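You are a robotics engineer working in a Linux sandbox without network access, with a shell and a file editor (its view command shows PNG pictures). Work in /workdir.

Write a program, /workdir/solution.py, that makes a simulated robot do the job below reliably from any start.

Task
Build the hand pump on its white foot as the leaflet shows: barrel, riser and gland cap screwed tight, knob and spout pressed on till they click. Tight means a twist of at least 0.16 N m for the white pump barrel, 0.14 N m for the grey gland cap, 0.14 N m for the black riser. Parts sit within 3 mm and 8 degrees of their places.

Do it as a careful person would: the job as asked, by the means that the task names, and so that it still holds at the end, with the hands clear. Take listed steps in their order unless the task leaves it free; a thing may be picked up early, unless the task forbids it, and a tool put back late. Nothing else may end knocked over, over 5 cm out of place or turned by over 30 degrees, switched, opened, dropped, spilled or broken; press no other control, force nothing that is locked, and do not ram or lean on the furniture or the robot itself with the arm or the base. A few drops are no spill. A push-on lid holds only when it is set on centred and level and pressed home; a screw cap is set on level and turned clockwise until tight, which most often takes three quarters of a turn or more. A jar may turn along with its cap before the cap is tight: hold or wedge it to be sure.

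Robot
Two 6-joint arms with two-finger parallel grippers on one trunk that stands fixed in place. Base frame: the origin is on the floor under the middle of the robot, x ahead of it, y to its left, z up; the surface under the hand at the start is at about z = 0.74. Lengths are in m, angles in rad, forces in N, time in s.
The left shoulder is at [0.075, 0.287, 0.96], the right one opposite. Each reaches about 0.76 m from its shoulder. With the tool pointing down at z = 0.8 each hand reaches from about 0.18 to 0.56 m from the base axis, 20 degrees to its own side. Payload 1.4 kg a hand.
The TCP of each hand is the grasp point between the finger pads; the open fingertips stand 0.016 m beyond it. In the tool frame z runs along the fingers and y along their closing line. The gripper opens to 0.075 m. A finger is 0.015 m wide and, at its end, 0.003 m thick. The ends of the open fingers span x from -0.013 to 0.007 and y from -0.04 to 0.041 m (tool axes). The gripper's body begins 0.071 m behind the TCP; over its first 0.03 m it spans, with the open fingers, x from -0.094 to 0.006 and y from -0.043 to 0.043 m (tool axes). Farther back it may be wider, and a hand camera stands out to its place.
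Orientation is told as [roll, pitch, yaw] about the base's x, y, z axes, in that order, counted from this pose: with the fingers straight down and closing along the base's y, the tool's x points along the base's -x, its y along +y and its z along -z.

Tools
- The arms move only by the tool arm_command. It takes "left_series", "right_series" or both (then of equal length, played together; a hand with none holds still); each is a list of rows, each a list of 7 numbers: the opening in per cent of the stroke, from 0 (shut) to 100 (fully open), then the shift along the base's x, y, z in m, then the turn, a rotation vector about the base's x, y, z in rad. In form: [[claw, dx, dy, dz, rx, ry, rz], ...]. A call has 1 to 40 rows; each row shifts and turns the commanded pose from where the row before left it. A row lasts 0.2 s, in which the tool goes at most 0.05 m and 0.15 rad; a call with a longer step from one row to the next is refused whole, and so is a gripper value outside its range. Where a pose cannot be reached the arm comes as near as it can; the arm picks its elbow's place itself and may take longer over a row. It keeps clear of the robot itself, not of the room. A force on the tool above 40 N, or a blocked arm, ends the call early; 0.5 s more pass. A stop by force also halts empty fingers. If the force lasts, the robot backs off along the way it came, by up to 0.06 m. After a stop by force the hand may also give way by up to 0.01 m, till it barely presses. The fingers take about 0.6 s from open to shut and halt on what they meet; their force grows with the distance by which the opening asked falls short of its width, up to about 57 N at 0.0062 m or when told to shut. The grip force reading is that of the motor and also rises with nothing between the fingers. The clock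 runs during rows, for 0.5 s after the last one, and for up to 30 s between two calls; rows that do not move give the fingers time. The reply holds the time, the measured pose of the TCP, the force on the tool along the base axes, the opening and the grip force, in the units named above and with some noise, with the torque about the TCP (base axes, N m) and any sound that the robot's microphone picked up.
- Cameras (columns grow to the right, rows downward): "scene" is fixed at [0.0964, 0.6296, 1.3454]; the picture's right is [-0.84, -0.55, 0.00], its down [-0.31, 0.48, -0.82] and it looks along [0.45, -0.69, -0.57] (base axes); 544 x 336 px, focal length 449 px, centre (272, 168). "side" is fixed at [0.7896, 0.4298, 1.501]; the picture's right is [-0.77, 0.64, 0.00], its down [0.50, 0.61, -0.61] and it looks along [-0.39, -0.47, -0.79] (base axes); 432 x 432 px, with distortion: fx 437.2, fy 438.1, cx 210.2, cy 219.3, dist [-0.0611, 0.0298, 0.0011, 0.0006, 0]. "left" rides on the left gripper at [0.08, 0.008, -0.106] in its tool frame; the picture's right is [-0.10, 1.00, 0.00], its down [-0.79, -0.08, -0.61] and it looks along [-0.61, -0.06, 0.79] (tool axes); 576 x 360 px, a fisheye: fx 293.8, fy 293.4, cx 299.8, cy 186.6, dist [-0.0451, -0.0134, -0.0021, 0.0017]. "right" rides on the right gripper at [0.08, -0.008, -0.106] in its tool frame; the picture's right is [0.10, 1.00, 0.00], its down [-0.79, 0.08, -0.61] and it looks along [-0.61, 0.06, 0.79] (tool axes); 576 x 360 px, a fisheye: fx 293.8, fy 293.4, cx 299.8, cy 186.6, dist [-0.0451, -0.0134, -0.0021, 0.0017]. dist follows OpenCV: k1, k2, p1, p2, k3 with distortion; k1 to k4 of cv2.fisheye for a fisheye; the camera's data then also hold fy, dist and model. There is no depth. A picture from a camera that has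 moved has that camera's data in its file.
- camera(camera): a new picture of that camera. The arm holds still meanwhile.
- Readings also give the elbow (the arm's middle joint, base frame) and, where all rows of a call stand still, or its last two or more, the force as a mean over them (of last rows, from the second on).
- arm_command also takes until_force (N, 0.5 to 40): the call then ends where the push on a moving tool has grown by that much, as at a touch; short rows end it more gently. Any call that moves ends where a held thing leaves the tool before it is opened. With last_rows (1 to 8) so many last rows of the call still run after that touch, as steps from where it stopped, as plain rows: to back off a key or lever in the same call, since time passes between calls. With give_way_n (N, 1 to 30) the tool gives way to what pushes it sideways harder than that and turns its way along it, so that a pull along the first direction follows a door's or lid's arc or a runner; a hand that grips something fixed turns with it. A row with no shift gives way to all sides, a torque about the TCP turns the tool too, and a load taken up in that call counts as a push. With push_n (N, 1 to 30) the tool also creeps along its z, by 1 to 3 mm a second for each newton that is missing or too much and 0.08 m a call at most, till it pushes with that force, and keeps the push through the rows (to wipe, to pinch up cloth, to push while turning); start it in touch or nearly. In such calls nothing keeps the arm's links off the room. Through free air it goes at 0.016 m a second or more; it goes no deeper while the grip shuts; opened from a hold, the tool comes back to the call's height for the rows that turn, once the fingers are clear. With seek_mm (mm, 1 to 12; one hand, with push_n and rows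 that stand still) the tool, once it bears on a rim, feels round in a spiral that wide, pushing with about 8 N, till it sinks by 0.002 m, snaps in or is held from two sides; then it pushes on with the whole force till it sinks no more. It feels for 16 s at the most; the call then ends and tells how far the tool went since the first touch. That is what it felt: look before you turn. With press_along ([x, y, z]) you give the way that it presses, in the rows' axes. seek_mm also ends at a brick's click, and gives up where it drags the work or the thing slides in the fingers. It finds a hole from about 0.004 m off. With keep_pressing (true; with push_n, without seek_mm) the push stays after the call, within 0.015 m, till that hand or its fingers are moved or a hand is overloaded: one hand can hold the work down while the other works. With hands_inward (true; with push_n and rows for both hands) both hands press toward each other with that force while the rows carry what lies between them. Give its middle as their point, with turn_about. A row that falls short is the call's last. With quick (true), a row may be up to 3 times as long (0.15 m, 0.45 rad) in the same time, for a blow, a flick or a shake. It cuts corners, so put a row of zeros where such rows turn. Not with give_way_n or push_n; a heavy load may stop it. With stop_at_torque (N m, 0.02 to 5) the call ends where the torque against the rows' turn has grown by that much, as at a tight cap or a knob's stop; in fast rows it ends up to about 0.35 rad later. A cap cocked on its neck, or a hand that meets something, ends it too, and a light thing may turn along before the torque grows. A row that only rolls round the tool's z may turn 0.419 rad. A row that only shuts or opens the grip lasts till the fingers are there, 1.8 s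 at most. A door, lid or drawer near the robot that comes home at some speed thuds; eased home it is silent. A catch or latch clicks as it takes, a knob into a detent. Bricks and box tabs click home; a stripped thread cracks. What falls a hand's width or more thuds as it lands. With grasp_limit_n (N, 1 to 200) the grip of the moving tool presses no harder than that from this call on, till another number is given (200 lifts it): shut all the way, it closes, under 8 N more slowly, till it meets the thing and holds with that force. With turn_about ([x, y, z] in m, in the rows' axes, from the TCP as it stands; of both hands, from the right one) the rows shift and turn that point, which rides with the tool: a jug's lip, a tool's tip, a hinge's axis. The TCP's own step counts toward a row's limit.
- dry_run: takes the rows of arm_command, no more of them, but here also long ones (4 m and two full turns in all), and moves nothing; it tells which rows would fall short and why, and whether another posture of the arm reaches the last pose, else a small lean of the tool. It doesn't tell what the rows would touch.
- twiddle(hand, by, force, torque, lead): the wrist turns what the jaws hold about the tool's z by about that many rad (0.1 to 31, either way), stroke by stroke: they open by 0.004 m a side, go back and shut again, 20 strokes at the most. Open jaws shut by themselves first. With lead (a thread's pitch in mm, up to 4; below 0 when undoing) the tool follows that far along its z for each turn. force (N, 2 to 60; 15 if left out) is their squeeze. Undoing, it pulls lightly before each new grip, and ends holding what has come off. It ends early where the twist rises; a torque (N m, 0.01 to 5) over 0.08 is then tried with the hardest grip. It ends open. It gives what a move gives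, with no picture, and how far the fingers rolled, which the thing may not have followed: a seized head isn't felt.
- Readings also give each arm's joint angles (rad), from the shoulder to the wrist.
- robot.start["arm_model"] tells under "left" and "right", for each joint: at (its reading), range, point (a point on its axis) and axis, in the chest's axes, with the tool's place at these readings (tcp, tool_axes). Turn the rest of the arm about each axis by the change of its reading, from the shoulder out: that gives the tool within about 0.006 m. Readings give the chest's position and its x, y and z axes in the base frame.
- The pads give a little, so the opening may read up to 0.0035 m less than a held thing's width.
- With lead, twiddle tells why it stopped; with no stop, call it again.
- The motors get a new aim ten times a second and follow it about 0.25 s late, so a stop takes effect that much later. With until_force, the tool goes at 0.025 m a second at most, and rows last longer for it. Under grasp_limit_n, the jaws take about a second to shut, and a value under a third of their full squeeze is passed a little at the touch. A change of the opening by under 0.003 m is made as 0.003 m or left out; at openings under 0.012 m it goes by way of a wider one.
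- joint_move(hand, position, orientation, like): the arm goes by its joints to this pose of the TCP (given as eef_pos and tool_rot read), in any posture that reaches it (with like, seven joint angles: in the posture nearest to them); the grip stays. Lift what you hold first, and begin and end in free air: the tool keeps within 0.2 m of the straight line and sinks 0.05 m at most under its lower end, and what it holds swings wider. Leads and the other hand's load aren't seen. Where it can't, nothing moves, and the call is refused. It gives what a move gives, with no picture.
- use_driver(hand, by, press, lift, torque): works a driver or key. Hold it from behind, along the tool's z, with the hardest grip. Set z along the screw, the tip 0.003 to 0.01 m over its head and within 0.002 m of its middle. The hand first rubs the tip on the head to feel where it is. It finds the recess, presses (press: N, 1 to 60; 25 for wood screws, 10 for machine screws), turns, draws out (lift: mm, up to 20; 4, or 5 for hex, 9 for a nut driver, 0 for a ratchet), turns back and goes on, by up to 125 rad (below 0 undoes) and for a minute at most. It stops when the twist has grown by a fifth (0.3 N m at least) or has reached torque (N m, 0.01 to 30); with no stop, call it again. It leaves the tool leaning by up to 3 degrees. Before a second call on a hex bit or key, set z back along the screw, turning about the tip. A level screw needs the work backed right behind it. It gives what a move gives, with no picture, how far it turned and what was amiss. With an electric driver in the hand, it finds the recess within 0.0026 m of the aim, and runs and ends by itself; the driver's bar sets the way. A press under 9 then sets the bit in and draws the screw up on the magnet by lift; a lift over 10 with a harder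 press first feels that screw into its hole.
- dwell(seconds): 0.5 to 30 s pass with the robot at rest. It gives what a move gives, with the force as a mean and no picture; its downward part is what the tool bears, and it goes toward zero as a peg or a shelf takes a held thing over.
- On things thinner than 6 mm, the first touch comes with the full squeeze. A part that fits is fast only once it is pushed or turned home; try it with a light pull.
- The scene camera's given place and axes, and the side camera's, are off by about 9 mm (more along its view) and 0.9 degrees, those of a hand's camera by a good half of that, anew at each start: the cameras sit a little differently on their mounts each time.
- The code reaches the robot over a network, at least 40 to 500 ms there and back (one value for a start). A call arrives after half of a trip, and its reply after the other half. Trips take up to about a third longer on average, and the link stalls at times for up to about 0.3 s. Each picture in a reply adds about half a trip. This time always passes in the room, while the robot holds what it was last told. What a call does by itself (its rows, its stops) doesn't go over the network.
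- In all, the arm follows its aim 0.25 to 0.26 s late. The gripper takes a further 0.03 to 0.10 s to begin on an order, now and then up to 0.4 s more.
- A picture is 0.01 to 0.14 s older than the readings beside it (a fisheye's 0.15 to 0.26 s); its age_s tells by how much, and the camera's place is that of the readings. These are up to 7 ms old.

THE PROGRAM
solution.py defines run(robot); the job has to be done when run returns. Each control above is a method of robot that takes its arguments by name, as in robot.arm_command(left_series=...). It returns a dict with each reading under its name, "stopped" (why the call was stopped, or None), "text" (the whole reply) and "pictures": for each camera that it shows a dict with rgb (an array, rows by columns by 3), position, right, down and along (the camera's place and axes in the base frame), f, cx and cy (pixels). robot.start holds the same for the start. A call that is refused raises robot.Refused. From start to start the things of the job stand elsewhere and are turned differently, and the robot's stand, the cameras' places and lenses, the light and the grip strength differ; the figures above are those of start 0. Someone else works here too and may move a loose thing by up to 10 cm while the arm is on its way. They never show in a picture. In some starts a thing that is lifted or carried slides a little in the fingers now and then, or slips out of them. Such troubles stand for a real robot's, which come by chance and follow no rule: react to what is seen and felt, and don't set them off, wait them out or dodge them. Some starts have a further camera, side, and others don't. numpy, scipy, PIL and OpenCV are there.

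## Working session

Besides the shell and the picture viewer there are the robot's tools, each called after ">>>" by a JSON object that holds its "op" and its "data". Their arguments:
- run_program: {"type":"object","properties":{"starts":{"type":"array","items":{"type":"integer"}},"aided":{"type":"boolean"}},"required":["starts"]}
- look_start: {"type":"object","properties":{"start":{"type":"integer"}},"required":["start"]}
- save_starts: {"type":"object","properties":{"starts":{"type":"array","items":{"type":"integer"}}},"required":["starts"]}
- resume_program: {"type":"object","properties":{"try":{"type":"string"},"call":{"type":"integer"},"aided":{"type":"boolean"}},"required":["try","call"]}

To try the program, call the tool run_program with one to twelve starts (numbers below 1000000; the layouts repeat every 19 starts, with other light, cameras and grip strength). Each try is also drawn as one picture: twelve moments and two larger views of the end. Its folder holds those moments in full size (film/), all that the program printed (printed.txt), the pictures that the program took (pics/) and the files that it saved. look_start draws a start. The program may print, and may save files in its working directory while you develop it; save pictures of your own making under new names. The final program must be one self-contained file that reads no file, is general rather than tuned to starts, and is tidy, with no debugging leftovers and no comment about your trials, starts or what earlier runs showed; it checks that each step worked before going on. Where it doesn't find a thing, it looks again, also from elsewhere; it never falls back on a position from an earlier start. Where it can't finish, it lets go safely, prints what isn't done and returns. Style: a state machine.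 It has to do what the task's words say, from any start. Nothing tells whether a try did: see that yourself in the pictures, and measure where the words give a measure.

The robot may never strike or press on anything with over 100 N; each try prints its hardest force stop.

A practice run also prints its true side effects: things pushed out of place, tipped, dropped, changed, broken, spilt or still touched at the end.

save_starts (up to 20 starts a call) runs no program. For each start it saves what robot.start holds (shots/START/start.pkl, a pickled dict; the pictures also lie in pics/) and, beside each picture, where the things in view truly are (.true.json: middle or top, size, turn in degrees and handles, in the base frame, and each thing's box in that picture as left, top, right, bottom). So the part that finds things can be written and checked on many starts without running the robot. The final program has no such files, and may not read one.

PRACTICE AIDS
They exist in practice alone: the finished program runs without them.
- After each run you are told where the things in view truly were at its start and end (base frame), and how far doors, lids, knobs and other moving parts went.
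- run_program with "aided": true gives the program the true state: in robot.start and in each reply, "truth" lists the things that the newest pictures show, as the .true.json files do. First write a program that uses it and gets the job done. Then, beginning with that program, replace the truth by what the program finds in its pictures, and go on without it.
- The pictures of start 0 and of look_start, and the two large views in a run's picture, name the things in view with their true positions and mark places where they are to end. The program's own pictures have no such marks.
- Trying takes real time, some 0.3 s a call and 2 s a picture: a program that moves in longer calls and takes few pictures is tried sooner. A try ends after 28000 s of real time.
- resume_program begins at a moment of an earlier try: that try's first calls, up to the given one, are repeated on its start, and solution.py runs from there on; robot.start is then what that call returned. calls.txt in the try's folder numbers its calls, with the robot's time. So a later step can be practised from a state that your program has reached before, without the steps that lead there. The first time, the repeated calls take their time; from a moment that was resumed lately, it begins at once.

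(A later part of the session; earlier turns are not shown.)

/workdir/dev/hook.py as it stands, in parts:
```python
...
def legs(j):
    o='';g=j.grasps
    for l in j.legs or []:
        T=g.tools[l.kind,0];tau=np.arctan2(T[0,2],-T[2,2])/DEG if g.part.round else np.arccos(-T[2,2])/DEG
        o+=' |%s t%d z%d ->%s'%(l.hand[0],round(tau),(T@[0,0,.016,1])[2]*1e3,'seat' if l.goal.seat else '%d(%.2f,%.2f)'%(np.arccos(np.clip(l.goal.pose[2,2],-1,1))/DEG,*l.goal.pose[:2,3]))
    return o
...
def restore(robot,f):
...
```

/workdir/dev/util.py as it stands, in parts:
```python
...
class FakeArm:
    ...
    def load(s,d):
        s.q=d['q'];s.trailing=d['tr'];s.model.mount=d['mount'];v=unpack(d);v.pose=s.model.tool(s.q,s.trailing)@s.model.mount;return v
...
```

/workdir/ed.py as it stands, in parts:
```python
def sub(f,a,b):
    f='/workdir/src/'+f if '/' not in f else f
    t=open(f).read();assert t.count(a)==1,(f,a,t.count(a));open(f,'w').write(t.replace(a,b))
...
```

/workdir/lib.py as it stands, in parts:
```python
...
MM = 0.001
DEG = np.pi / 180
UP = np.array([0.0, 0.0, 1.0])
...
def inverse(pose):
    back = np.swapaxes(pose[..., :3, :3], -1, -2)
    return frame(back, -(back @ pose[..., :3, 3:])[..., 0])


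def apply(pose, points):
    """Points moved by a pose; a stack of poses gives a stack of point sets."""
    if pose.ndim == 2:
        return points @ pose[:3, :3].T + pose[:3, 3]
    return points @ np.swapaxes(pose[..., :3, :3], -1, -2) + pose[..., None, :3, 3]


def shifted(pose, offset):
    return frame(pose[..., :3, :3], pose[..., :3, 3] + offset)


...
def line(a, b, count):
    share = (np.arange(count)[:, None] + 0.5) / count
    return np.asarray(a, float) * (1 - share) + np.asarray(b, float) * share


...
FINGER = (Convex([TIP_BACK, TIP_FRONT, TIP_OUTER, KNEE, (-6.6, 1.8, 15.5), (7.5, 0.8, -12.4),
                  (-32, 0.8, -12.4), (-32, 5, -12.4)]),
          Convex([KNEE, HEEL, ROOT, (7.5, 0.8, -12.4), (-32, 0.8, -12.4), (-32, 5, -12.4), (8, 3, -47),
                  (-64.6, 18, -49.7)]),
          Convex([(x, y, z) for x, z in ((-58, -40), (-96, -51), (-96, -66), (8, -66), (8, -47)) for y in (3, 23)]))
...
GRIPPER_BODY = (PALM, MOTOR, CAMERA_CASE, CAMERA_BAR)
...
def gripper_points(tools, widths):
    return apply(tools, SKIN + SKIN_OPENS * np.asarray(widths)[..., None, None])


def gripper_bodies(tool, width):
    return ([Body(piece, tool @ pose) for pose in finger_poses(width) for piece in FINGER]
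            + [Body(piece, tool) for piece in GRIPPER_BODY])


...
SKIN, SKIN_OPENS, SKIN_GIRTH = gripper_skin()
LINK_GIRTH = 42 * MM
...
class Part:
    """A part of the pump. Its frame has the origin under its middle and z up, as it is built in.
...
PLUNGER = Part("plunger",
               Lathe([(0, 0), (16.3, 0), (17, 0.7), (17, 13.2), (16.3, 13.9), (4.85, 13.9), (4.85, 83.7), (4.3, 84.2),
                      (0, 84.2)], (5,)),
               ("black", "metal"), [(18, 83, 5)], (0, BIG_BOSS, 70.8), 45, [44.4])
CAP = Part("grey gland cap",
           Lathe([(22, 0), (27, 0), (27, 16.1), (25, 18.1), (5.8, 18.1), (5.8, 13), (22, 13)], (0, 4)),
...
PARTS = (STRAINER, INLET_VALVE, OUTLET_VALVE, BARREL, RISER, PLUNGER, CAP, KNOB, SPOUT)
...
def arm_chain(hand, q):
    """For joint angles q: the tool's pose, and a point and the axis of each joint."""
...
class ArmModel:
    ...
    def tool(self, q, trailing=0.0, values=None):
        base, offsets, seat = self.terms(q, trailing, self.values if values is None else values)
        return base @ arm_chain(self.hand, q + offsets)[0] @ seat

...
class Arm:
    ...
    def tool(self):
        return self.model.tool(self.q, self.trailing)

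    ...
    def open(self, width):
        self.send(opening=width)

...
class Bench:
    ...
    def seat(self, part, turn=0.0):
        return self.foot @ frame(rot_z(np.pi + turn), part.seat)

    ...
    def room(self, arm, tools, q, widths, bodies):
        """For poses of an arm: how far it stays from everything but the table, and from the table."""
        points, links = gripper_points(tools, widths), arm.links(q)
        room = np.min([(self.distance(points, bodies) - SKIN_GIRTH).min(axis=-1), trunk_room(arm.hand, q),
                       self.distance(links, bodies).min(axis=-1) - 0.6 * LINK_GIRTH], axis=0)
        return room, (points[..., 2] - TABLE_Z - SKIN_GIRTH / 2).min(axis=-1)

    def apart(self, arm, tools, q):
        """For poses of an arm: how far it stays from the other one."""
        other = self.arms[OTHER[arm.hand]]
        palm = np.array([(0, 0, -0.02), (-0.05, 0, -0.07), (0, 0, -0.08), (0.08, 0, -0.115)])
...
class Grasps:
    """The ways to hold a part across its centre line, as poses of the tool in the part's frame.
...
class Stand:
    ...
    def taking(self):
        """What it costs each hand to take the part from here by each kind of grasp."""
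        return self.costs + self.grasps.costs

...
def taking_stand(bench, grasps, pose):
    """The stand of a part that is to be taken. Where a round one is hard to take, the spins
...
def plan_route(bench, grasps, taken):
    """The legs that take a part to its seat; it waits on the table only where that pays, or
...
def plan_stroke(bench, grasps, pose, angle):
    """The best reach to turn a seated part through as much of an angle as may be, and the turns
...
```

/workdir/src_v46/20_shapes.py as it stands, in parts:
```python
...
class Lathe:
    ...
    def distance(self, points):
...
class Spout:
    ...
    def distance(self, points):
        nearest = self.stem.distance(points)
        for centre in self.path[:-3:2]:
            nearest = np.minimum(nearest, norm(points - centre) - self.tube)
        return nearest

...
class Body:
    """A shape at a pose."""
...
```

```bash
cd /workdir && cat > dev/q5.py <<'E'
from util import *
foot,REC,built=pickle.load(open('/workdir/runs/050_start191/log.pkl','rb'))
for n in (230,260,273,304,285,244):
    d=min(REC,key=lambda d:abs(d['n']-n))
    T=d['pose']@inverse(d['mount']);P=d['things']['plunger']
    top=apply(P,UP*84.2*MM)
    print(d['n'],'tool',T[:3,3],'rod top',top,'in tool',apply(inverse(T),top)*1e3,'down in tool',T[2,:3]*-1)
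    pts=arm_chain(d['hand'],d['q'])[1];tt=arm_chain(d['hand'],d['q'])[0]
    print('   wrist pts in tool',apply(inverse(tt),pts[2:5]).round(3).tolist())
    B=d['things']['white barrel']
    for k in (0,10,20,30):
        T2=shifted(T,T[:3,2]*k*MM)
        print('   ',k,[round(float(b.distance(apply(P,PLUNGER.skin)).min()*1e3),1) for b in gripper_bodies(T2,d['width'])], 'skin',(Body(PLUNGER.shape,P).distance(gripper_points(T2,d['width']))-SKIN_GIRTH).min()*1e3)
E
cd dev && python q5.py; cd ..; cat src/20_shapes.py | sed -n 1,205p
```

```text
230 tool [0.5194 0.3662 0.7952] rod top [0.5497 0.2938 0.8242] in tool [-69.1667  -1.6985 -47.0683] down in tool [-0.2166 -0.2529  0.943 ]
   wrist pts in tool [[0.128, -0.165, -0.329], [-0.024, 0.013, -0.236], [-0.044, -0.0, -0.166]]
    0 [27.6, 26.7, 27.4, 18.4, 18.1, 18.1, 13.6, 41.6, 135.5, 67.6] skin 11.560163598497839
    10 [29.8, 27.2, 27.4, 18.3, 16.4, 16.0, 3.6, 31.6, 127.6, 58.6] skin 6.007141035914505
    20 [32.2, 27.9, 27.4, 18.8, 15.2, 13.7, -6.4, 21.6, 119.7, 54.8] skin 4.400000000000001
    30 [34.2, 28.5, 27.4, 19.4, 13.6, 11.8, -14.0, 11.6, 111.7, 54.8] skin 3.600000000000001
260 tool [0.5201 0.367  0.7982] rod top [0.5497 0.2938 0.8242] in tool [-69.9743  -2.8864 -44.7548] down in tool [-0.2199 -0.2579  0.9408]
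   wrist pts in tool [[0.128, -0.166, -0.329], [-0.024, 0.013, -0.236], [-0.044, 0.0, -0.166]]
    0 [28.4, 28.1, 28.8, 18.0, 17.8, 17.7, 15.9, 43.9, 137.8, 69.9] skin 12.93800372528384
    10 [30.5, 28.5, 28.8, 18.5, 16.1, 15.8, 5.9, 33.9, 129.9, 60.3] skin 6.302447343024901
    20 [32.8, 29.2, 28.8, 18.9, 15.0, 13.6, -4.1, 23.9, 122.0, 55.6] skin 4.0
    30 [35.1, 29.8, 28.8, 19.5, 13.2, 11.3, -13.9, 13.9, 114.1, 55.6] skin 3.1999999999999997
273 tool [0.5111 0.38   0.7972] rod top [0.5497 0.2938 0.8242] in tool [-90.2734 -11.259  -36.9921] down in tool [-0.0641 -0.2546  0.9649]
   wrist pts in tool [[0.108, -0.158, -0.367], [-0.032, 0.008, -0.239], [-0.044, 0.0, -0.166]]
    0 [35.7, 35.9, 37.0, 24.5, 24.6, 13.7, 24.1, 52.1, 155.8, 78.5] skin 13.856485086741815
    10 [36.1, 36.4, 37.0, 25.0, 18.0, 11.8, 14.1, 42.1, 147.9, 75.6] skin 9.2
    20 [37.5, 36.8, 37.0, 25.3, 13.8, 9.4, 4.1, 32.1, 140.0, 75.6] skin 3.5965512114593796
    30 [39.6, 37.3, 37.0, 25.7, 12.2, 7.3, -5.9, 22.1, 132.1, 75.6] skin 2.2000000000000006
304 tool [0.5133 0.3643 0.7947] rod top [0.5497 0.2938 0.8242] in tool [-61.4857   4.2052 -58.0886] down in tool [-0.3782 -0.2537  0.8903]
   wrist pts in tool [[0.153, -0.16, -0.277], [-0.017, 0.021, -0.232], [-0.044, 0.0, -0.166]]
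    0 [25.4, 21.5, 21.5, 20.0, 20.1, 19.8, 2.1, 30.1, 122.7, 56.1] skin -0.8306206684260313
    10 [28.0, 22.1, 21.5, 19.4, 18.4, 17.7, -7.9, 20.1, 114.8, 48.9] skin -2.1999999999999997
    20 [30.1, 23.3, 21.5, 20.5, 17.4, 15.8, -14.0, 10.1, 106.9, 47.4] skin 1.7999999999999996
    30 [31.4, 25.9, 21.5, 21.6, 15.7, 13.9, -14.0, 0.1, 99.0, 47.4] skin 3.1999999999999997
284 tool [0.5032 0.3921 0.7984] rod top [0.5497 0.2938 0.8242] in tool [-109.9571  -11.8099  -16.5531] down in tool [ 0.1191 -0.2609  0.958 ]
   wrist pts in tool [[0.047, -0.16, -0.413], [-0.043, 0.001, -0.24], [-0.044, 0.0, -0.166]]
    0 [52.1, 52.3, 37.8, 52.1, 52.3, 35.1, 44.4, 72.4, 183.4, 98.4] skin 32.18376618407357
    10 [45.5, 45.8, 37.7, 45.5, 45.8, 25.5, 34.4, 62.4, 175.5, 94.7] skin 23.80603965641863
    20 [39.9, 40.1, 37.7, 38.9, 39.2, 16.0, 24.4, 52.4, 167.6, 93.6] skin 16.7771815640127
    30 [36.8, 37.1, 37.7, 33.3, 32.6, 12.4, 14.4, 42.4, 159.7, 92.4] skin 12.600000000000001
243 tool [0.5093 0.3802 0.7971] rod top [0.5497 0.2938 0.8242] in tool [-96.6774 -10.5827 -19.4229] down in tool [ 0.1156 -0.2551  0.96  ]
   wrist pts in tool [[0.057, -0.159, -0.408], [-0.042, 0.001, -0.24], [-0.044, 0.0, -0.166]]
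    0 [40.4, 40.6, 36.6, 40.2, 40.5, 28.7, 41.6, 69.6, 173.0, 95.6] skin 28.118030423809643
    10 [36.2, 36.4, 36.6, 33.6, 33.9, 19.1, 31.6, 59.6, 165.1, 85.6] skin 19.612496949731398
    20 [35.4, 35.6, 36.6, 27.2, 27.3, 14.2, 21.6, 49.6, 157.2, 81.5] skin 12.35211159512714
    30 [35.8, 36.1, 36.6, 26.5, 20.7, 12.1, 11.6, 39.6, 149.3, 80.3] skin 7.880806024884255
# ---------------------------------------------------------------------------- shapes
# A shape gives the signed distance of points to its surface, the edges that an eye at some place
# could see on it, as points with tangents, and lumps: sets of points whose convex hulls cover it.
# All are in the shape's own frame.

def join_edges(pieces):
    return np.vstack([p for p, _ in pieces]), np.vstack([t for _, t in pieces])


def ring_edge(centre, radius, spacing, start=0.0, end=2 * np.pi):
    out = circle(max(6, int((end - start) * radius / spacing)), start, end)
    return centre + radius * out, np.cross(UP, out)


def line_edge(a, b, spacing):
    count = max(1, int(norm(np.subtract(b, a)) / spacing))
    return line(a, b, count), np.tile(unit(np.subtract(b, a)), (count, 1))


class Lathe:
    """A solid of revolution about z. Its profile, (radius, height) in mm, runs outward along the
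    bottom, up the outside and back in; creases are the corners that show as lines."""
    CELL, BORDER = 0.2 * MM, 40 * MM

    def __init__(self, profile, creases=()):
        self.profile, self.creases = np.array(profile, float) * MM, creases
        self.radius, self.height = self.profile.max(axis=0)
        self.middle = UP * self.height / 2
        self.bound = np.hypot(self.radius, self.height / 2)
        self.sides = np.roll(self.profile, -1, axis=0) - self.profile
        self.normals = unit(self.sides[:, ::-1] * [1, -1])
        self.lumps = [np.vstack([circle(14) * r + UP * z for r, z in (corner, corner + side)])
                      for corner, side, normal in zip(self.profile, self.sides, self.normals) if normal[0] > 0.2]
        self.field = None

    def distance(self, points):
        if self.field is None:
            size = (np.array([self.radius, self.height + self.BORDER]) + self.BORDER) / self.CELL
            solid = np.zeros(size.astype(int)[::-1], np.uint8)
            corners = (self.profile + [0, self.BORDER]) / self.CELL
            cv2.fillPoly(solid, [np.rint(corners * 16).astype(np.int32)], 1, shift=4)
            self.field = self.CELL * (ndimage.distance_transform_edt(1 - solid)
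                                      - np.maximum(ndimage.distance_transform_edt(solid) - 1, 0))
        col = np.hypot(points[..., 0], points[..., 1]) / self.CELL + 0.5
        row = (points[..., 2] + self.BORDER) / self.CELL + 0.5
        return self.field[np.clip(row, 0, self.field.shape[0] - 1).astype(int),
                          np.minimum(col, self.field.shape[1] - 1).astype(int)]

    def edges(self, eye, spacing):
        pieces = []
        away, bearing = np.hypot(eye[0], eye[1]) + 1e-9, np.arctan2(eye[1], eye[0])
        for i, (r, z) in enumerate(self.profile):
            if r > 0:
                points, tangents = ring_edge(UP * z, r, spacing)
                sight = np.stack([points[:, :2] @ eye[:2] / r - r, eye[2] - points[:, 2]], axis=1)
                before, after = (sight @ self.normals[[i - 1, i]].T > 0).T
                shown = before | after if i in self.creases else before ^ after
                pieces.append((points[shown], tangents[shown]))
            outward, upward = self.normals[i]
            if outward > 0.2 and norm(self.sides[i]) > 0.8 * spacing:
                cosine = (r - upward / outward * (eye[2] - z)) / away
                if abs(cosine) < 1:
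                    r2, z2 = self.profile[i] + self.sides[i]
                    for angle in bearing + np.array([1, -1]) * np.arccos(cosine):
                        out = np.array([np.cos(angle), np.sin(angle), 0])
                        pieces.append(line_edge(out * r + UP * z, out * r2 + UP * z2, spacing))
        return join_edges(pieces)

    def core(self, point):
        """The point of the centre line that is nearest to a point, and the line's direction."""
        return UP * point[2], UP

    def resting_turns(self):
        """How it can lie on a table: on either end, or on a side of its convex outline that has
        the centre of its mass above it."""
        cells = np.mgrid[0:self.radius:0.5 * MM, 0:1, 0:self.height:0.5 * MM].reshape(3, -1).T
        centre = np.array([0, np.average(cells[:, 2], weights=cells[:, 0] * (self.distance(cells) <= 0))])
        outline = np.vstack([self.profile, self.profile * [-1, 1]])
        hull = ConvexHull(outline)
        tilts = [np.arctan2(outward, -upward)
                 for (outward, upward, _), (a, b) in zip(hull.equations, outline[hull.simplices])
                 if outward > 0.1 and min((centre - a) @ unit(b - a), (centre - b) @ unit(a - b)) > MM]
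        return [rot_y(tilt) for tilt in [0.0, *sorted(tilts), np.pi]]

    def skin(self, spacing):
        """Points spread over the surface, and their normals."""
        pieces = []
        for corner, side, normal in zip(self.profile, self.sides, self.normals):
            for r, z in line(corner, corner + side, max(1, round(norm(side) / spacing))):
                if r > 0:
                    out = circle(max(5, int(2 * np.pi * r / spacing)))
                    pieces.append((out * r + UP * z, out * normal[0] + UP * normal[1]))
        return join_edges(pieces)


class Spout:
    """A turned stem along z with a bent tube on top, whose hook points along x."""

    def __init__(self, stem, tube, bend, sweep, tail):
        self.stem, self.tube = stem, tube * MM
        angles = np.linspace(0, sweep * DEG, 25)
        self.tangents = np.stack([np.sin(angles), 0 * angles, np.cos(angles)], axis=1)
        self.path = UP * stem.height + bend * MM * np.stack(
            [1 - np.cos(angles), 0 * angles, np.sin(angles)], axis=1)
        end = self.path[-1] + self.tangents[-1] * tail * MM
        self.path = np.vstack([self.path, line(self.path[-1], end, 3), end])
        self.tangents = np.vstack([self.tangents, np.tile(self.tangents[-1], (4, 1))])
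        self.radius, self.height = stem.radius, self.path[:, 2].max() + self.tube
        self.middle = np.array([0.4 * bend * MM, 0, 0.55 * self.height])
        self.bound = max(norm(self.middle), norm(self.path - self.middle).max()) + self.tube
        self.lumps = stem.lumps + [np.vstack([self.path[i] + self.tube * self.tube_ring(i, 10) for i in (k, k + 4)])
                                   for k in range(0, len(self.path) - 4, 4)]

    def distance(self, points):
        nearest = self.stem.distance(points)
        for centre in self.path[:-3:2]:
            nearest = np.minimum(nearest, norm(points - centre) - self.tube)
        return nearest

    def core(self, point):
        nearest = norm(self.path - point).argmin()
        return (self.path[nearest], self.tangents[nearest]) if nearest else self.stem.core(point)

    def resting_turns(self):
        return [rot_x(side * 93 * DEG) @ rot_z(-side * 1.5 * DEG) for side in (1, -1)]

    def tube_ring(self, index, count):
        across = np.cross(self.tangents[index], [0, 1, 0])
        return circle(count)[:, :2] @ np.array([across, [0, 1, 0]])

    def edges(self, eye, spacing):
        points, tangents = self.stem.edges(eye, spacing)
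        below = points[:, 2] < self.stem.height - 1e-6
        every = max(1, round(spacing / norm(self.path[1] - self.path[0])))
        path, along = self.path[:-1:every], self.tangents[:-1:every]
        across = self.tube * unit(np.cross(along, path - eye))
        out = self.tube_ring(-1, max(6, int(2 * np.pi * self.tube / spacing)))
        return join_edges([(points[below], tangents[below]), (path + across, along),
                           (path - across, along),
                           (self.path[-1] + self.tube * out, np.cross(self.tangents[-1], out))])

    def skin(self, spacing):
        every = max(1, round(spacing / norm(self.path[1] - self.path[0])))
        pieces = [self.stem.skin(spacing)]
        for index in range(len(self.path) - 1, 0, -every):
            out = self.tube_ring(index, max(5, int(2 * np.pi * self.tube / spacing)))
            pieces.append((self.path[index] + self.tube * out, out))
        return join_edges(pieces)


class Convex:
    """The convex hull of some corners, given in mm."""

    def __init__(self, corners):
        self.corners = np.array(corners, float) * MM
        self.hull = ConvexHull(self.corners)
        self.middle = self.corners.mean(axis=0)
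        self.bound = norm(self.corners - self.middle).max()
        self.lumps = [np.vstack([self.corners] + [line(a, b, 2) for a in self.corners for b in self.corners])]

    def distance(self, points):
        return (points @ self.hull.equations[:, :3].T + self.hull.equations[:, 3]).max(axis=-1)

    def surface(self, spacing):
        """Points spread over the surface, corners first."""
        faces = self.corners[self.hull.simplices]
        ribs = np.vstack([line(face[i - 1], face[i], 24) for face in faces for i in range(3)])
        inner = np.vstack([line(face[0], end, 12) for face in faces for end in line(face[1], face[2], 12)])
        points = list(self.corners)
        for point in np.vstack([ribs, inner]):
            if norm(np.array(points) - point).min() > spacing:
                points.append(point)
        return np.array(points)


def box(xs, ys, zs):
    return Convex([(x, y, z) for x in xs for y in ys for z in zs])


@dataclass
class Body:
    """A shape at a pose."""
    shape: object
    pose: np.ndarray

    @property
    def middle(self):
        return apply(self.pose, self.shape.middle)

    def distance(self, points):
        return self.shape.distance(apply(inverse(self.pose), points))

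    def hides(self, points, eye, slack):
        """For which points the line of sight passes the surface nearer than the slack."""
        sight, length = unit(eye - points), norm(eye - points)
        to_middle = self.middle - points
        along = np.sum(to_middle * sight, axis=1)
        half = np.sqrt(np.maximum((self.shape.bound + 2 * MM) ** 2 - norm(to_middle) ** 2 + along ** 2, 0))
        first, last = np.maximum(along - half, 0), np.minimum(along + half, length - 25 * MM)
        hidden = last > first
        if hidden.any():
            steps = first[hidden, None] + (last - first)[hidden, None] * np.linspace(0.1, 1, 36) ** 2
            samples = points[hidden, None] + steps[..., None] * sight[hidden, None]
            hidden[hidden] = self.distance(samples).min(axis=1) < slack
        return hidden
```

```bash
cd /workdir && cp -r src src_v50 && cat > e.py <<'E'
from ed import *
sub('25_models.py','''def gripper_bodies(tool, width):''','''def gripper_distance(points, widths):
    """How far points in the tool's frame are from the gripper."""
    folded = points.copy()
    folded[..., 1] = abs(points[..., 1]) - np.asarray(widths)[..., None] / 2
    return np.min([piece.distance(folded) for piece in FINGER] + [piece.distance(points) for piece in GRIPPER_BODY], 0)


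def gripper_bodies(tool, width):''')
sub('70_bench.py','''                       self.distance(links, bodies).min(axis=-1) - 0.6 * LINK_GIRTH], axis=0)
''','''                       self.distance(links, bodies).min(axis=-1) - 0.6 * LINK_GIRTH], axis=0)
        for body in bodies:
            if body.shape is PLUNGER.shape:  # its rod is so thin that it would pass between the gripper's points
                rod = apply(inverse(tools) @ body.pose, ROD)
                room = np.minimum(room, gripper_distance(rod, widths).min(axis=-1) - ROD_RADIUS)
''')
sub('27_parts.py','''CAP = Part(''','''ROD, ROD_RADIUS = line(UP * 15 * MM, UP * 84 * MM, 9), 4.85 * MM
CAP = Part(''')
E
python e.py; python build.py; awk 'length>120' lib.py; cat dev/mc.py; echo; cat dev/q4.py; ls dev
```

```text
# mc.py run/ck PART n seed: how often a part lying close to the board has no route
from hook import *
import sys
class R: start=None
j=restore(R,'/workdir/runs/%s.ck'%sys.argv[1]);part=globals()[sys.argv[2]];b=j.bench;rg=np.random.default_rng(int(sys.argv[4]))
for a in b.arms.values(): a.q=a.aim=a.parking()
b.loose={};b.built={p:b.seat(p) for p in PARTS[:PARTS.index(part)]};G=Grasps(part);out=[];t=time.time()
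while len(out)<int(sys.argv[3]):
    k=rg.integers(len(part.rests)) if len(sys.argv)<6 else int(sys.argv[5])
    pose=frame(rot_z(rg.uniform(0,7)),apply(b.foot,np.r_[rg.uniform([-.13,-.18],[.13,.18]),0])*[1,1,0])@part.rests[k]
    pts=apply(pose,part.skin);gap=b.bodies()[0].distance(pts).min()
    if not .003<gap<.02 or b.ground.distance(pts).min()<.01: continue
    s=Stand(b,G,pose);s.check();legs,v=plan_route(b,G,s.costs+G.costs)
    out.append((gap*1e3,k,len(legs),v))
    if not legs: print('  none: gap %.0f rest %d at'%(gap*1e3,k),(apply(inverse(b.foot),apply(pose,part.shape.middle))[:2]*1e3).round(),'axis',(inverse(b.foot)@pose)[:3,2].round(1),'pick' if np.isinf((s.costs+G.costs).min()) else 'route')
o=np.array(out);print(part.name,'none',(o[:,2]==0).sum(),'of',len(o),'legs',np.bincount(o[:,2].astype(int)),'%.0fs'%(time.time()-t))

from hook import *
class R: start=None
fs={}
for f in sorted(glob.glob('/workdir/runs/04[0-9]_*/8.ck')+glob.glob('/workdir/runs/03[6-8]_*/8.ck')): fs[int(f.split('/')[3].split('start')[1])%19]=f
G=Grasps(SPOUT)
for L,f in sorted(fs.items()):
    if L%2!=int(sys.argv[1]): continue
    j=restore(R,f);b=j.bench
    if SPOUT not in b.loose: continue
    G.above={};j.grasps=G;t=time.time();s=taking_stand(b,G,b.loose[SPOUT].pose);j.legs,v=plan_route(b,G,s.taking())
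    print(L,'%.1f'%v,legs(j),j.legs and 'turn %.0f'%(difference(j.legs[-1].goal.pose,b.seat(SPOUT))[5]/DEG),'%.0fs'%(time.time()-t),flush=True)
__pycache__
base.py
cl.py
d1.py
d2.py
d3.py
d4.py
drop.py
drops.py
exp2.py
exp3.py
exp_pick.py
f1.py
f2.py
fing.pkl
found20.pkl
found21.pkl
found23.pkl
found24.pkl
found27.pkl
found29.pkl
found31.pkl
found32.pkl
hook.py
l1.py
l2.py
l3.py
l4.py
l5.py
lay.py
log.txt
lost.py
mc.py
mc2.py
p1.py
p2.py
p3.py
p4.py
p5.py
p6.py
prof.py
q1.py
q2.py
q3.py
q4.py
q5.py
res.py
servo.py
show.py
sm.py
sp.py
st1.pkl
st2.pkl
stat0.py
t.py
tw.py
util.py
vis0.py
whole.py
```

```bash
cd /workdir && nproc && cat > dev/q6.py <<'E'
from hook import *
class R: start=None
fs={}
for f in sorted(glob.glob('/workdir/runs/04[4-9]_*/8.ck')+glob.glob('/workdir/runs/05*_*/8.ck')): fs[int(f.split('/')[3].split('start')[1])%19]=os.path.dirname(f)
GS={p:Grasps(p) for p in PARTS};rod=lib.ROD.copy()
print(sorted(fs))
for L,d in sorted(fs.items()):
    if L%int(sys.argv[2])!=int(sys.argv[1]): continue
    for ck in ('0','1','2','3f','4','5','6','7','8'):
        if not os.path.exists(d+'/%s.ck'%ck): continue
        j=restore(R,d+'/%s.ck'%ck);b=j.bench;p=j.todo[0];G=GS[p];j.grasps=G
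        if p not in b.loose: continue
        o=[]
        for new in (0,1):
            lib.ROD=rod+(0 if new else 5);G.above={}
            s=taking_stand(b,G,b.loose[p].pose);j.legs,v=plan_route(b,G,s.taking());t='%.1f %s'%(v,legs(j))
            if p.joint!='loose':
                try:
                    r,turns=plan_stroke(b,G,b.seat(p),-105*DEG if p.joint=='screw' else -DEG);t+=' stroke %s %.0f %.0f'%(r.arm.hand,np.arccos(-r.tool[2,2])/DEG,turns[-1]/DEG)
                except Trouble: t+=' NOSTROKE'
            o.append(t)
        if o[0]!=o[1]: print(L,p.name,'\n   ',o[0],'\n   ',o[1],flush=True)
E
cd dev && time (for i in 0 1 2 3; do OMP_NUM_THREADS=1 timeout 550 python q6.py $i 4 > /tmp/q6_$i.txt 2>&1 & done; wait); cat /tmp/q6_*.txt | cut -c1-250
```

```text
2
[0, 1, 2, 3, 4, 5, 6, 7, 8, 9, 10, 11, 12, 13, 14, 15, 16, 17, 18]
1 white barrel 
    17.2  |l t100 z26 ->93(0.49,0.42) |l t80 z57 ->seat stroke left 40 -105 
    18.8  |l t100 z26 ->93(0.43,-0.05) |r t70 z55 ->seat stroke left 40 -105
real	9m10.053s
user	17m8.349s
sys	0m42.612s
```

>>> {"op": "run_program", "data": {"starts": [210,196,197,200,201,202]}}

```text
start 210: the program ran to its end; ended at 2425 s after 949 calls; force stops 0; side effects: none; picture: runs/051_start210/film.png
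truly, at the start (base frame, m): green strainer middle [0.468, 0.392, 0.751], turned -128.0 degrees; red inlet valve middle [0.42, -0.138, 0.751], turned 165.0 degrees; yellow outlet valve middle [0.438, 0.038, 0.751], turned 149.0 degrees; pump plunger middle [0.573, 0.293, 0.782], turned -99.0 degrees; white pump barrel middle [0.731, 0.104, 0.764], turned -118.0 degrees; black riser middle [0.603, -0.034, 0.757], turned -84.0 degrees; grey gland cap middle [0.472, 0.313, 0.749], turned -79.0 degrees; blue pump knob middle [0.471, 0.174, 0.753], turned -28.0 degrees; swivel spout middle [0.485, 0.121, 0.748], turned 32.0 degrees; black dust cap middle [0.505, -0.265, 0.75], turned -90.0 degrees
truly, at the end (base frame, m): green strainer middle [0.591, 0.17, 0.781], turned -150.0 degrees; red inlet valve middle [0.591, 0.169, 0.79], turned 122.0 degrees; yellow outlet valve middle [0.59, 0.084, 0.782], turned -62.0 degrees; pump plunger middle [0.591, 0.17, 0.853], turned -119.0 degrees; white pump barrel middle [0.59, 0.17, 0.813], turned -171.0 degrees; black riser middle [0.59, 0.085, 0.796], turned 180.0 degrees; grey gland cap middle [0.59, 0.17, 0.852], turned -99.0 degrees; blue pump knob middle [0.591, 0.17, 0.896], turned -27.0 degrees; swivel spout middle [0.569, 0.086, 0.854], turned -92.0 degrees; blue blade fuse middle [0.485, -0.395, 0.754], turned -90.0 degrees; red blade fuse middle [0.485, -0.347, 0.754], turned -90.0 degrees; orange blade fuse middle [0.485, -0.443, 0.754], turned -90.0 degrees; black dust cap middle [0.505, -0.265, 0.75], turned -90.0 degrees; round charger middle [0.585, -0.27, 0.757], turned -90.0 degrees; switch panel fascia middle [0.62, -0.48, 0.782], turned -90.0 degrees; battery voltmeter middle [0.66, -0.27, 0.754],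 turned -90.0 degrees

start 196: the program ran to its end; ended at 1773 s after 759 calls; force stops 0; side effects: none; picture: runs/051_start196/film.png
truly, at the start (base frame, m): green strainer middle [0.385, 0.028, 0.751], turned -105.0 degrees; red inlet valve middle [0.552, -0.107, 0.751], turned -162.0 degrees; yellow outlet valve middle [0.445, -0.232, 0.751], turned -90.0 degrees; pump plunger middle [0.359, 0.13, 0.782], turned 154.0 degrees; white pump barrel middle [0.473, 0.287, 0.764], turned -138.0 degrees; black riser middle [0.609, 0.002, 0.757], turned -104.0 degrees; grey gland cap middle [0.593, 0.195, 0.749], turned -146.0 degrees; blue pump knob middle [0.377, 0.21, 0.753], turned -162.0 degrees; swivel spout middle [0.448, -0.07, 0.748], turned 151.0 degrees; black dust cap middle [0.405, -0.315, 0.75], turned -90.0 degrees; round charger middle [0.485, -0.32, 0.757], turned -90.0 degrees; red blade fuse middle [0.385, -0.397, 0.754], turned -90.0 degrees; battery voltmeter middle [0.56, -0.32, 0.754], turned -90.0 degrees; blue blade fuse middle [0.385, -0.445, 0.754], turned -90.0 degrees
truly, at the end (base frame, m): green strainer middle [0.489, 0.12, 0.781], turned -30.0 degrees; red inlet valve middle [0.489, 0.121, 0.79], turned -179.0 degrees; yellow outlet valve middle [0.49, 0.035, 0.782], turned -46.0 degrees; pump plunger middle [0.49, 0.12, 0.853], turned 169.0 degrees; white pump barrel middle [0.49, 0.12, 0.813], turned 68.0 degrees; black riser middle [0.49, 0.035, 0.796], turned 150.0 degrees; grey gland cap middle [0.49, 0.12, 0.852], turned -148.0 degrees; blue pump knob middle [0.489, 0.12, 0.896], turned -179.0 degrees; swivel spout middle [0.469, 0.036, 0.854], turned -92.0 degrees; red blade fuse middle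 [0.385, -0.397, 0.754], turned -90.0 degrees; blue blade fuse middle [0.385, -0.445, 0.754], turned -90.0 degrees; black dust cap middle [0.405, -0.315, 0.75], turned -90.0 degrees; orange blade fuse middle [0.385, -0.493, 0.754], turned -90.0 degrees; round charger middle [0.485, -0.32, 0.757], turned -90.0 degrees; switch panel fascia middle [0.52, -0.53, 0.782], turned -90.0 degrees; battery voltmeter middle [0.56, -0.32, 0.754], turned -90.0 degrees

start 197: the program ran to its end; ended at 1833 s after 761 calls; force stops 0; side effects: none; picture: runs/051_start197/film.png
truly, at the start (base frame, m): green strainer middle [0.336, 0.142, 0.751], turned -60.0 degrees; red inlet valve middle [0.492, -0.273, 0.751], turned 139.0 degrees; yellow outlet valve middle [0.496, -0.22, 0.751], turned 95.0 degrees; pump plunger middle [0.446, 0.142, 0.782], turned 13.0 degrees; white pump barrel middle [0.532, 0.225, 0.764], turned -169.0 degrees; black riser middle [0.591, 0.005, 0.757], turned -103.0 degrees; grey gland cap middle [0.605, -0.104, 0.749], turned -161.0 degrees; blue pump knob middle [0.594, 0.101, 0.753], turned 176.0 degrees; swivel spout middle [0.354, -0.232, 0.748], turned -77.0 degrees; black dust cap middle [0.405, -0.415, 0.75], turned -90.0 degrees; round charger middle [0.485, -0.42, 0.757], turned -90.0 degrees; red blade fuse middle [0.385, -0.497, 0.754], turned -90.0 degrees; battery voltmeter middle [0.56, -0.42, 0.754], turned -90.0 degrees
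truly, at the end (base frame, m): green strainer middle [0.489, 0.02, 0.781], turned -58.0 degrees; red inlet valve middle [0.489, 0.019, 0.79], turned 168.0 degrees; yellow outlet valve middle [0.49, -0.065, 0.782], turned 45.0 degrees; pump plunger middle [0.49, 0.02, 0.853], turned -3.0 degrees; white pump barrel middle [0.49, 0.02, 0.813], turned 74.0 degrees; black riser middle [0.49, -0.065, 0.796], turned 121.0 degrees; grey gland cap middle [0.49, 0.02, 0.852], turned -146.0 degrees; blue pump knob middle [0.49, 0.02, 0.896], turned 161.0 degrees; swivel spout middle [0.469, -0.065, 0.854], turned -89.0 degrees; black dust cap middle [0.405, -0.415, 0.75], turned -90.0 degrees; red blade fuse middle [0.385, -0.497, 0.754], turned -90.0 degrees; round charger middle [0.485, -0.42, 0.757], turned -90.0 degrees; blue blade fuse middle [0.385, -0.545, 0.754], turned -90.0 degrees; battery voltmeter middle [0.56, -0.42, 0.754], turned -90.0 degrees; orange blade fuse middle [0.385, -0.593, 0.754], turned -90.0 degrees; switch panel fascia middle [0.52, -0.63, 0.782], turned -90.0 degrees

start 200: the program ran to its end; ended at 2161 s after 860 calls; force stops 0; side effects: none; picture: runs/051_start200/film.png
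truly, at the start (base frame, m): green strainer middle [0.478, 0.181, 0.751], turned -125.0 degrees; red inlet valve middle [0.361, -0.202, 0.751], turned 127.0 degrees; yellow outlet valve middle [0.566, -0.277, 0.751], turned -45.0 degrees; pump plunger middle [0.631, -0.072, 0.782], turned 137.0 degrees; white pump barrel middle [0.652, 0.088, 0.764], turned -28.0 degrees; black riser middle [0.535, 0.004, 0.757], turned 93.0 degrees; grey gland cap middle [0.373, -0.046, 0.749], turned -130.0 degrees; blue pump knob middle [0.406, 0.045, 0.753], turned 102.0 degrees; swivel spout middle [0.578, -0.108, 0.748], turned -99.0 degrees; black dust cap middle [0.405, -0.515, 0.75], turned -90.0 degrees; round charger middle [0.485, -0.52, 0.757], turned -90.0 degrees; battery voltmeter middle [0.56, -0.52, 0.754], turned -90.0 degrees; red blade fuse middle [0.385, -0.597, 0.754], turned -90.0 degrees
truly, at the end (base frame, m): red inlet valve middle [0.49, -0.079, 0.79], turned -169.0 degrees; yellow outlet valve middle [0.49, -0.165, 0.782], turned 0.0 degrees; pump plunger middle [0.49, -0.08, 0.853], turned 140.0 degrees; white pump barrel middle [0.49, -0.08, 0.813], turned 63.0 degrees; black riser middle [0.49, -0.165, 0.796], turned -49.0 degrees; grey gland cap middle [0.49, -0.08, 0.852], turned -130.0 degrees; blue pump knob middle [0.49, -0.08, 0.896], turned 86.0 degrees; swivel spout middle [0.469, -0.165, 0.854], turned -91.0 degrees; black dust cap middle [0.405, -0.515, 0.75], turned -90.0 degrees; round charger middle [0.485, -0.52, 0.757], turned -90.0 degrees; red blade fuse middle [0.385, -0.597, 0.754], turned -90.0 degrees; battery voltmeter middle [0.56, -0.52, 0.754], turned -90.0 degrees; blue blade fuse middle [0.385, -0.645, 0.754],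 turned -90.0 degrees; orange blade fuse middle [0.385, -0.693, 0.754], turned -90.0 degrees

start 201: the program ran to its end; ended at 1824 s after 786 calls; force stops 0; side effects: none; picture: runs/051_start201/film.png
truly, at the start (base frame, m): green strainer middle [0.385, 0.03, 0.751], turned -149.0 degrees; red inlet valve middle [0.528, -0.22, 0.751], turned 83.0 degrees; yellow outlet valve middle [0.342, -0.018, 0.751], turned -104.0 degrees; pump plunger middle [0.581, 0.318, 0.782], turned 8.0 degrees; white pump barrel middle [0.595, 0.187, 0.764], turned 117.0 degrees; black riser middle [0.392, -0.223, 0.757], turned -43.0 degrees; grey gland cap middle [0.588, -0.043, 0.749], turned -113.0 degrees; blue pump knob middle [0.411, 0.296, 0.753], turned -61.0 degrees; swivel spout middle [0.367, -0.105, 0.748], turned -46.0 degrees; black dust cap middle [0.405, -0.315, 0.75], turned -90.0 degrees; round charger middle [0.485, -0.32, 0.757], turned -90.0 degrees; red blade fuse middle [0.385, -0.397, 0.754], turned -90.0 degrees; blue blade fuse middle [0.385, -0.445, 0.754], turned -90.0 degrees; battery voltmeter middle [0.56, -0.32, 0.754], turned -90.0 degrees; orange blade fuse middle [0.385, -0.493, 0.754], turned -90.0 degrees
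truly, at the end (base frame, m): green strainer middle [0.489, 0.12, 0.781], turned 179.0 degrees; red inlet valve middle [0.489, 0.119, 0.79], turned 112.0 degrees; yellow outlet valve middle [0.49, 0.035, 0.782], turned -89.0 degrees; pump plunger middle [0.489, 0.12, 0.853], turned -22.0 degrees; white pump barrel middle [0.49, 0.12, 0.813], turned 91.0 degrees; black riser middle [0.49, 0.035, 0.796], turned -174.0 degrees; grey gland cap middle [0.49, 0.12, 0.852], turned -130.0 degrees; blue pump knob middle [0.489, 0.12, 0.896], turned -91.0 degrees; swivel spout middle [0.469, 0.036, 0.854], turned -92.0 degrees; red blade fuse middle [0.385, -0.397, 0.754], turned -90.0 degrees; blue blade fuse middle [0.385, -0.445, 0.754], turned -90.0 degrees; black dust cap middle [0.405, -0.315, 0.75], turned -90.0 degrees; orange blade fuse middle [0.385, -0.493, 0.754], turned -90.0 degrees; round charger middle [0.485, -0.32, 0.757], turned -90.0 degrees; switch panel fascia middle [0.52, -0.53, 0.782], turned -90.0 degrees; battery voltmeter middle [0.56, -0.32, 0.754], turned -90.0 degrees

start 202: the program ran to its end; ended at 2220 s after 830 calls; force stops 0; side effects: none; picture: runs/051_start202/film.png
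truly, at the start (base frame, m): green strainer middle [0.326, 0.199, 0.751], turned -123.0 degrees; red inlet valve middle [0.37, 0.047, 0.751], turned -2.0 degrees; yellow outlet valve middle [0.371, 0.116, 0.751], turned -24.0 degrees; pump plunger middle [0.413, 0.238, 0.782], turned 143.0 degrees; white pump barrel middle [0.462, 0.379, 0.764], turned -176.0 degrees; black riser middle [0.536, -0.032, 0.757], turned -177.0 degrees; grey gland cap middle [0.521, 0.305, 0.749], turned -8.0 degrees; blue pump knob middle [0.604, 0.268, 0.753], turned 113.0 degrees; swivel spout middle [0.547, -0.166, 0.748], turned 5.0 degrees; blue blade fuse middle [0.385, -0.395, 0.754], turned -90.0 degrees; red blade fuse middle [0.385, -0.347, 0.754], turned -90.0 degrees; orange blade fuse middle [0.385, -0.443, 0.754], turned -90.0 degrees; black dust cap middle [0.405, -0.265, 0.75], turned -90.0 degrees; round charger middle [0.485, -0.27, 0.757], turned -90.0 degrees; switch panel fascia middle [0.52, -0.48, 0.782], turned -90.0 degrees; battery voltmeter middle [0.56, -0.27, 0.754], turned -90.0 degrees
truly, at the end (base frame, m): green strainer middle [0.489, 0.17, 0.781], turned -120.0 degrees; red inlet valve middle [0.489, 0.17, 0.79], turned -11.0 degrees; yellow outlet valve middle [0.49, 0.085, 0.782], turned 51.0 degrees; pump plunger middle [0.49, 0.171, 0.853], turned 145.0 degrees; white pump barrel middle [0.49, 0.17, 0.813], turned 68.0 degrees; black riser middle [0.49, 0.085, 0.796], turned -47.0 degrees; grey gland cap middle [0.49, 0.17, 0.852], turned -21.0 degrees; blue pump knob middle [0.49, 0.17, 0.896], turned 98.0 degrees; swivel spout middle [0.469, 0.086, 0.854], turned -92.0 degrees; red blade fuse middle [0.385, -0.347, 0.754], turned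 -90.0 degrees; blue blade fuse middle [0.385, -0.395, 0.754], turned -90.0 degrees; orange blade fuse middle [0.385, -0.443, 0.754], turned -90.0 degrees; black dust cap middle [0.405, -0.265, 0.75], turned -90.0 degrees; round charger middle [0.485, -0.27, 0.757], turned -90.0 degrees; switch panel fascia middle [0.52, -0.48, 0.782], turned -90.0 degrees; battery voltmeter middle [0.56, -0.27, 0.754], turned -90.0 degrees
```

```bash
cd /workdir && python dev/sm.py 051 | cut -c1-900; cat runs/051_*/printed.txt | head; cat dev/sm.py
```

```text
051_start196 .76 .83 .75 .74 .80 .72 .64 .68 .52 #0 p1 #1 p1 #2 p1 #3a #3b #3c #3d #3e #3f p1 s12 #4 p1 s12 #5 p1 #6 p4 s12 #7 p1 b b *snap #8 p1 swivel s1 [725 it isn't home] [734 the fingers met something ] [740 it isn't home] *snap END todo 0
051_start197 .75 .84 .77 .83 .82 .69 .65 .67 .51 #0 p1 #1 p1 #2 p1 #3a #3b #3c #3d #3e #3f p1 s12 #4 <307 the held thing left t> [308 the arm was stopped on its w] hunt:riser 0.73 p1 s12 #5 p2 #6 p2 s12 #7 p1 b b *snap #8 p2 *snap END todo 0
051_start200 .78 .83 .71 .83 .63 .66 .70 .53 .52 #0 p1 #1 p1 #2 [114 the fingers didn't get round] p1 #3a #3b #3c #3d #3e #3f dn p4 s12 #4 dn [361 it is no longer there ] hunt:riser 0.60 p1 s12 #5 p1 #6 p6 s12 #7 p3 *snap #8 dn p1 *snap END todo 0
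051_start201 .72 .84 .81 .83 .83 .70 .67 .56 .63 #0 p1 #1 p1 #2 p1 #3a #3b #3c #3d #3e #3f p1 s12 #4 dn p2 s12 #5 p1 #6 p2 s12 #7 p1 *snap #8 p2 swivel s1 [756 it isn't home] swivel s1 [771 it isn't home] *snap END todo 0
051_start202 .74 .71 .78 .82 .82 .67 .66 .67 .51 #0 p1 #1 dn p1 #2 p1 #3a #3b #3c #3d #3e #3f p1 s12 #4 <319 the held thing left t> [320 it slipped out ] hunt:riser 0.65 p2 s12 #5 p1 #6 p8 [565 it doesn't go in ] p4 s12 #7 p2 *snap #8 dn p1 *snap END todo 0
051_start210 .78 .76 .79 .81 .78 .69 .71 .61 .53 #0 p1 #1 dn [134 it is no longer there ] hunt:valve 0.82 p1 #2 dn [186 it is no longer there ] hunt:valve 0.51 [199 the fingers missed it ] [204 it is no longer there ] hunt:valve 0.77 dn p1 #3a #3b #3c #3d #3e #3f dn p1 s12 #4 p1 s20 #5 p1 #6 p2 s12 #7 p1 b b *snap #8 dn p1 swivel s1 [930 it isn't home] b b *snap END todo 0
# sm.py run...: short digest of the logs
import sys,glob,re
for r in sys.argv[1:]:
  for f in sorted(glob.glob('/workdir/runs/%s*/log.txt'%r)):
    o=[];pk=0;st=0;L=open(f).read().split('\n')
    for l in L:
        m=re.match(r'\[(\d+)\] +(.*)',l)
        if not m:
            if l.strip(): o.append('\n   !'+l[:150])
            continue
        n,t=m.groups();t=re.sub(' +',' ',t)
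        if t.startswith('in '): pk+=1;continue
        if t.startswith('tw'): st+=1;continue
        if pk and t.split()[0].isupper() and not t.startswith(('STOP','SOUND')): o.append('p%d'%pk);pk=0
        if st and t.split()[0].isupper(): o.append('s%d'%st);st=0
        if t.startswith('foot'): o.append(' '.join(x[1:] for x in t.split()[3:] if x.startswith('0.')))
        elif t.startswith('CK'): o.append('#'+t[3:])
        elif t.startswith(('TROUBLE','NOTE')): o.append('[%s %s]'%(n,t.split(' ',1)[1][:28]))
        elif t.startswith('SET_DOWN'): o.append('dn') if o[-1]!='dn' else 0
        elif t.startswith(('PUT_BACK','SWIVEL')): o.append(t.split()[0].lower())
        elif t.startswith('hunt'): o.append('hunt:'+' '.join(t.split('[')[0].split()[-2:]))
        elif t.startswith('STOP'): o.append('<%s %s>'%(n,t.split('):')[-1][:22].strip())) if 'blocked' not in t else o.append('b')
        elif t.startswith('SOUND'): o.append('*'+t.split()[-1])
        elif t.startswith(('END','Trace')): o.append(t[:60])
    print(f.split('/')[-2],' '.join(o))
```

```bash
cd /workdir && s(){ echo "== $1"; awk -F'[][]' -v a=$2 -v b=$3 '$2>=a && $2<=b' runs/$1/log.txt | cut -c1-200; }; s 051_start197 290 318; s 051_start202 303 330; s 050_start194 322 365; s 051_start210 112 215
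```

```text
== 051_start197
[293]   straight [-0.6 -0.7 -4.3]
[293] VERIFY barrel 
[294]   built 0.74 230 [-0.1  0.1 29.5] [ 0.5 -0.7] yaw 179
[296]   built 0.72 447 [ 0.   0.1 30.7] [ 0.  -0.5] yaw 179
[296] CK 4
[296] APPROACH riser  |r t-50 z38 ->seat
[300]   settle [ 1.  -3.3  2.2] 
[304]   grip 38 32.9 34.5
[305]   straight [-1.7  3.3 -5.1]
[306]   hold 0.746 [ 0.3  0.1  0.5 -1.4  3.8 -0.3] foot [True]
[306] SET_IN riser  |r t46 z35 ->seat
[307]   STOP stopped in row 10 (right hand): the held thing left the tool; the commanded pose is now the measured one
[308] TROUBLE the arm was stopped on its way 
[308] RECOVER riser 
== 051_start202
[305] VERIFY barrel 
[306]   built 0.76 242 [ 0.1  0.1 30.6] [-0.1 -0.2] yaw 180
[308]   built 0.69 456 [ 0.   0.1 30.1] [0.1 0. ] yaw -179
[308] CK 4
[308] APPROACH riser  |l t-50 z45 ->seat
[314]   settle [0.5 0.1 0.4] 
[318]   grip 38 26 36.8
[319]   STOP stopped in row 7 (left hand): the held thing left the tool; the commanded pose is now the measured one
[320]   straight [ 3.4  3.4 -1. ]
[320] TROUBLE it slipped out 
[320] RECOVER riser 
[328]   hunt black riser 0.65 [535.89 -25.71 756.83]
[328] APPROACH riser  |r t-60 z20 ->seat
== 050_start194
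[322]   straight [-0.7  1.2 -3.1]
[322] VERIFY barrel 
[323]   built 0.64 237 [-0.4 -1.  30.8] [0.6 1. ] yaw 176
[325]   built 0.67 428 [-0.5 -0.5 30.7] [0.5 0.4] yaw 179
[325] CK 4
[325] APPROACH riser  |r t100 z16 ->99(0.58,-0.18) |r t70 z44 ->seat
[330]   settle [-0.4  1.1 -0.1] 
[334]   grip 38 33 33
[335]   straight [-3.1 -0.8 -1.5]
[336]   hold 0.665 [ 0.6  0.1  0.2  0.6 -4.1 -1. ] foot [False]
[336] SET_DOWN riser  |r t96 z16 ->99(0.58,-0.18) |r t70 z44 ->seat
[339]   hold 0.69 [-0.1 -0.   0.1 -0.  -0.7  0.2] foot [False]
[345]   straight [-0.9  0.7 -2.5]
[345] APPROACH riser  |r t70 z44 ->seat
[350]   settle [0.2 0.7 0.7] 
[353]   straight [-2.2  0.9 -1.5]
[354]   grip 38 26 33.5
[355]   STOP stopped in row 7 (right hand): the held thing left the tool; the commanded pose is now the measured one
[356]   straight [ 1.   3.9 -5.5]
[356] TROUBLE it slipped out 
[356] RECOVER riser 
[364]   hunt black riser 0.62 [ 586.23 -207.09  756.7 ]
[364] APPROACH riser  |r t70 z44 ->seat
== 051_start210
[112]   settle [-0.8  0.9 -1.5] 
[115]   straight [ 1.8 -2.3  3.3]
[116]   straight [ 2.3 -1.3  3.1]
[117]   grip 38 24.5 33.4
[118]   straight [ 1.6  1.7 -1.2]
[119]   hold 0.35 [0. 0. 0. 0. 0. 0.] foot [True]
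[119] SET_DOWN valve  |l t-123 z20 ->51(0.50,0.39) |l t70 z18 ->seat
[122]   hold 0.372 [-13.7   0.7  10.7  -2.5 -20.3   1.1] foot [True]
[122] SET_DOWN valve  |l t-60 z7 ->51(0.50,0.39) |l t70 z18 ->seat
[124]   hold 0.398 [ 6.7  1.   3.7 -2.2 -8.4  0.4] foot [True]
[124] SET_DOWN valve  |l t-46 z16 ->51(0.50,0.39) |l t70 z18 ->seat
[126]   hold 0.394 [ 0.1  0.1 -0.2 -0.1 -0.1  0.2] foot [True]
[132]   straight [-0.4  3.1 -1.2]
[132] APPROACH valve  |l t70 z18 ->seat
[134] TROUBLE it is no longer there 
[134] RECOVER valve 
[140]   hunt red inlet valve 0.82 [498.75 384.97 748.69]
[140] APPROACH valve  |l t70 z18 ->seat
[147]   grip 38 23.4 33.7
[149]   hold 0.762 [-1.3 -0.2 -0.4  0.2 -0.1 -0.6] foot [True]
[149] SET_IN valve  |l t70 z18 ->seat
[155]   hold 0.72 [ 1.   0.1 -1.4 -0.1  0.  -0.2] foot [True, True]
[155]   lowest 2.5
[158]   settle [0.2 0.4 0.3] [-0.1  0.2 57.3] [ 0.3 -0. ]
[159]   in [ 1.2 -0.  47.1] [-0.3  0.1]
[163]   straight [ 1.4 -1.9  1.3]
[163] VERIFY valve 
[164]   built 0.84 26 [-0.1  0.  37.3] [ 0.8 -0.2] yaw -45
[166]   built 0.85 56 [ 0.5 -0.3 37.8] [ 0.6 -0.2] yaw -45
[166] CK 2
[166] APPROACH valve  |l t-130 z16 ->135(0.52,0.39) |l t-90 z16 ->90(0.45,0.03) |l t60 z17 ->seat
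[173]   grip 38 14.8 30.5
[174]   straight [ 2.8 -1.9  3.2]
[175]   hold 0.752 [-0.7  0.1 -0.8 -0.   2.2  0.1] foot [True]
[175] SET_DOWN valve  |l t-131 z15 ->135(0.52,0.39) |l t-90 z16 ->90(0.45,0.03) |l t60 z17 ->seat
[178]   hold 0.829 [-0.1  0.1  0.2 -0.1  1.2  0.3] foot [True]
[184] APPROACH valve  |l t-90 z16 ->90(0.45,0.03) |l t60 z17 ->seat
[186] TROUBLE it is no longer there 
[186] RECOVER valve 
[192]   hunt yellow outlet valve 0.51 [506.49 395.65 745.26]
[192] APPROACH valve  |l t30 z17 ->seat
[196]   straight [-1.5 -3.5 -0.9]
[199]   grip 38 9 38.6
[199] TROUBLE the fingers missed it 
[199] RECOVER valve 
[202]   straight [ 1.3  2.2 -0.2]
[202] APPROACH valve  |l t30 z17 ->seat
[204] TROUBLE it is no longer there 
[204] RECOVER valve 
[210]   hunt yellow outlet valve 0.77 [530.71 406.94 748.  ]
[210] APPROACH valve  |l t-80 z15 ->90(0.45,0.02) |r t60 z17 ->seat
```

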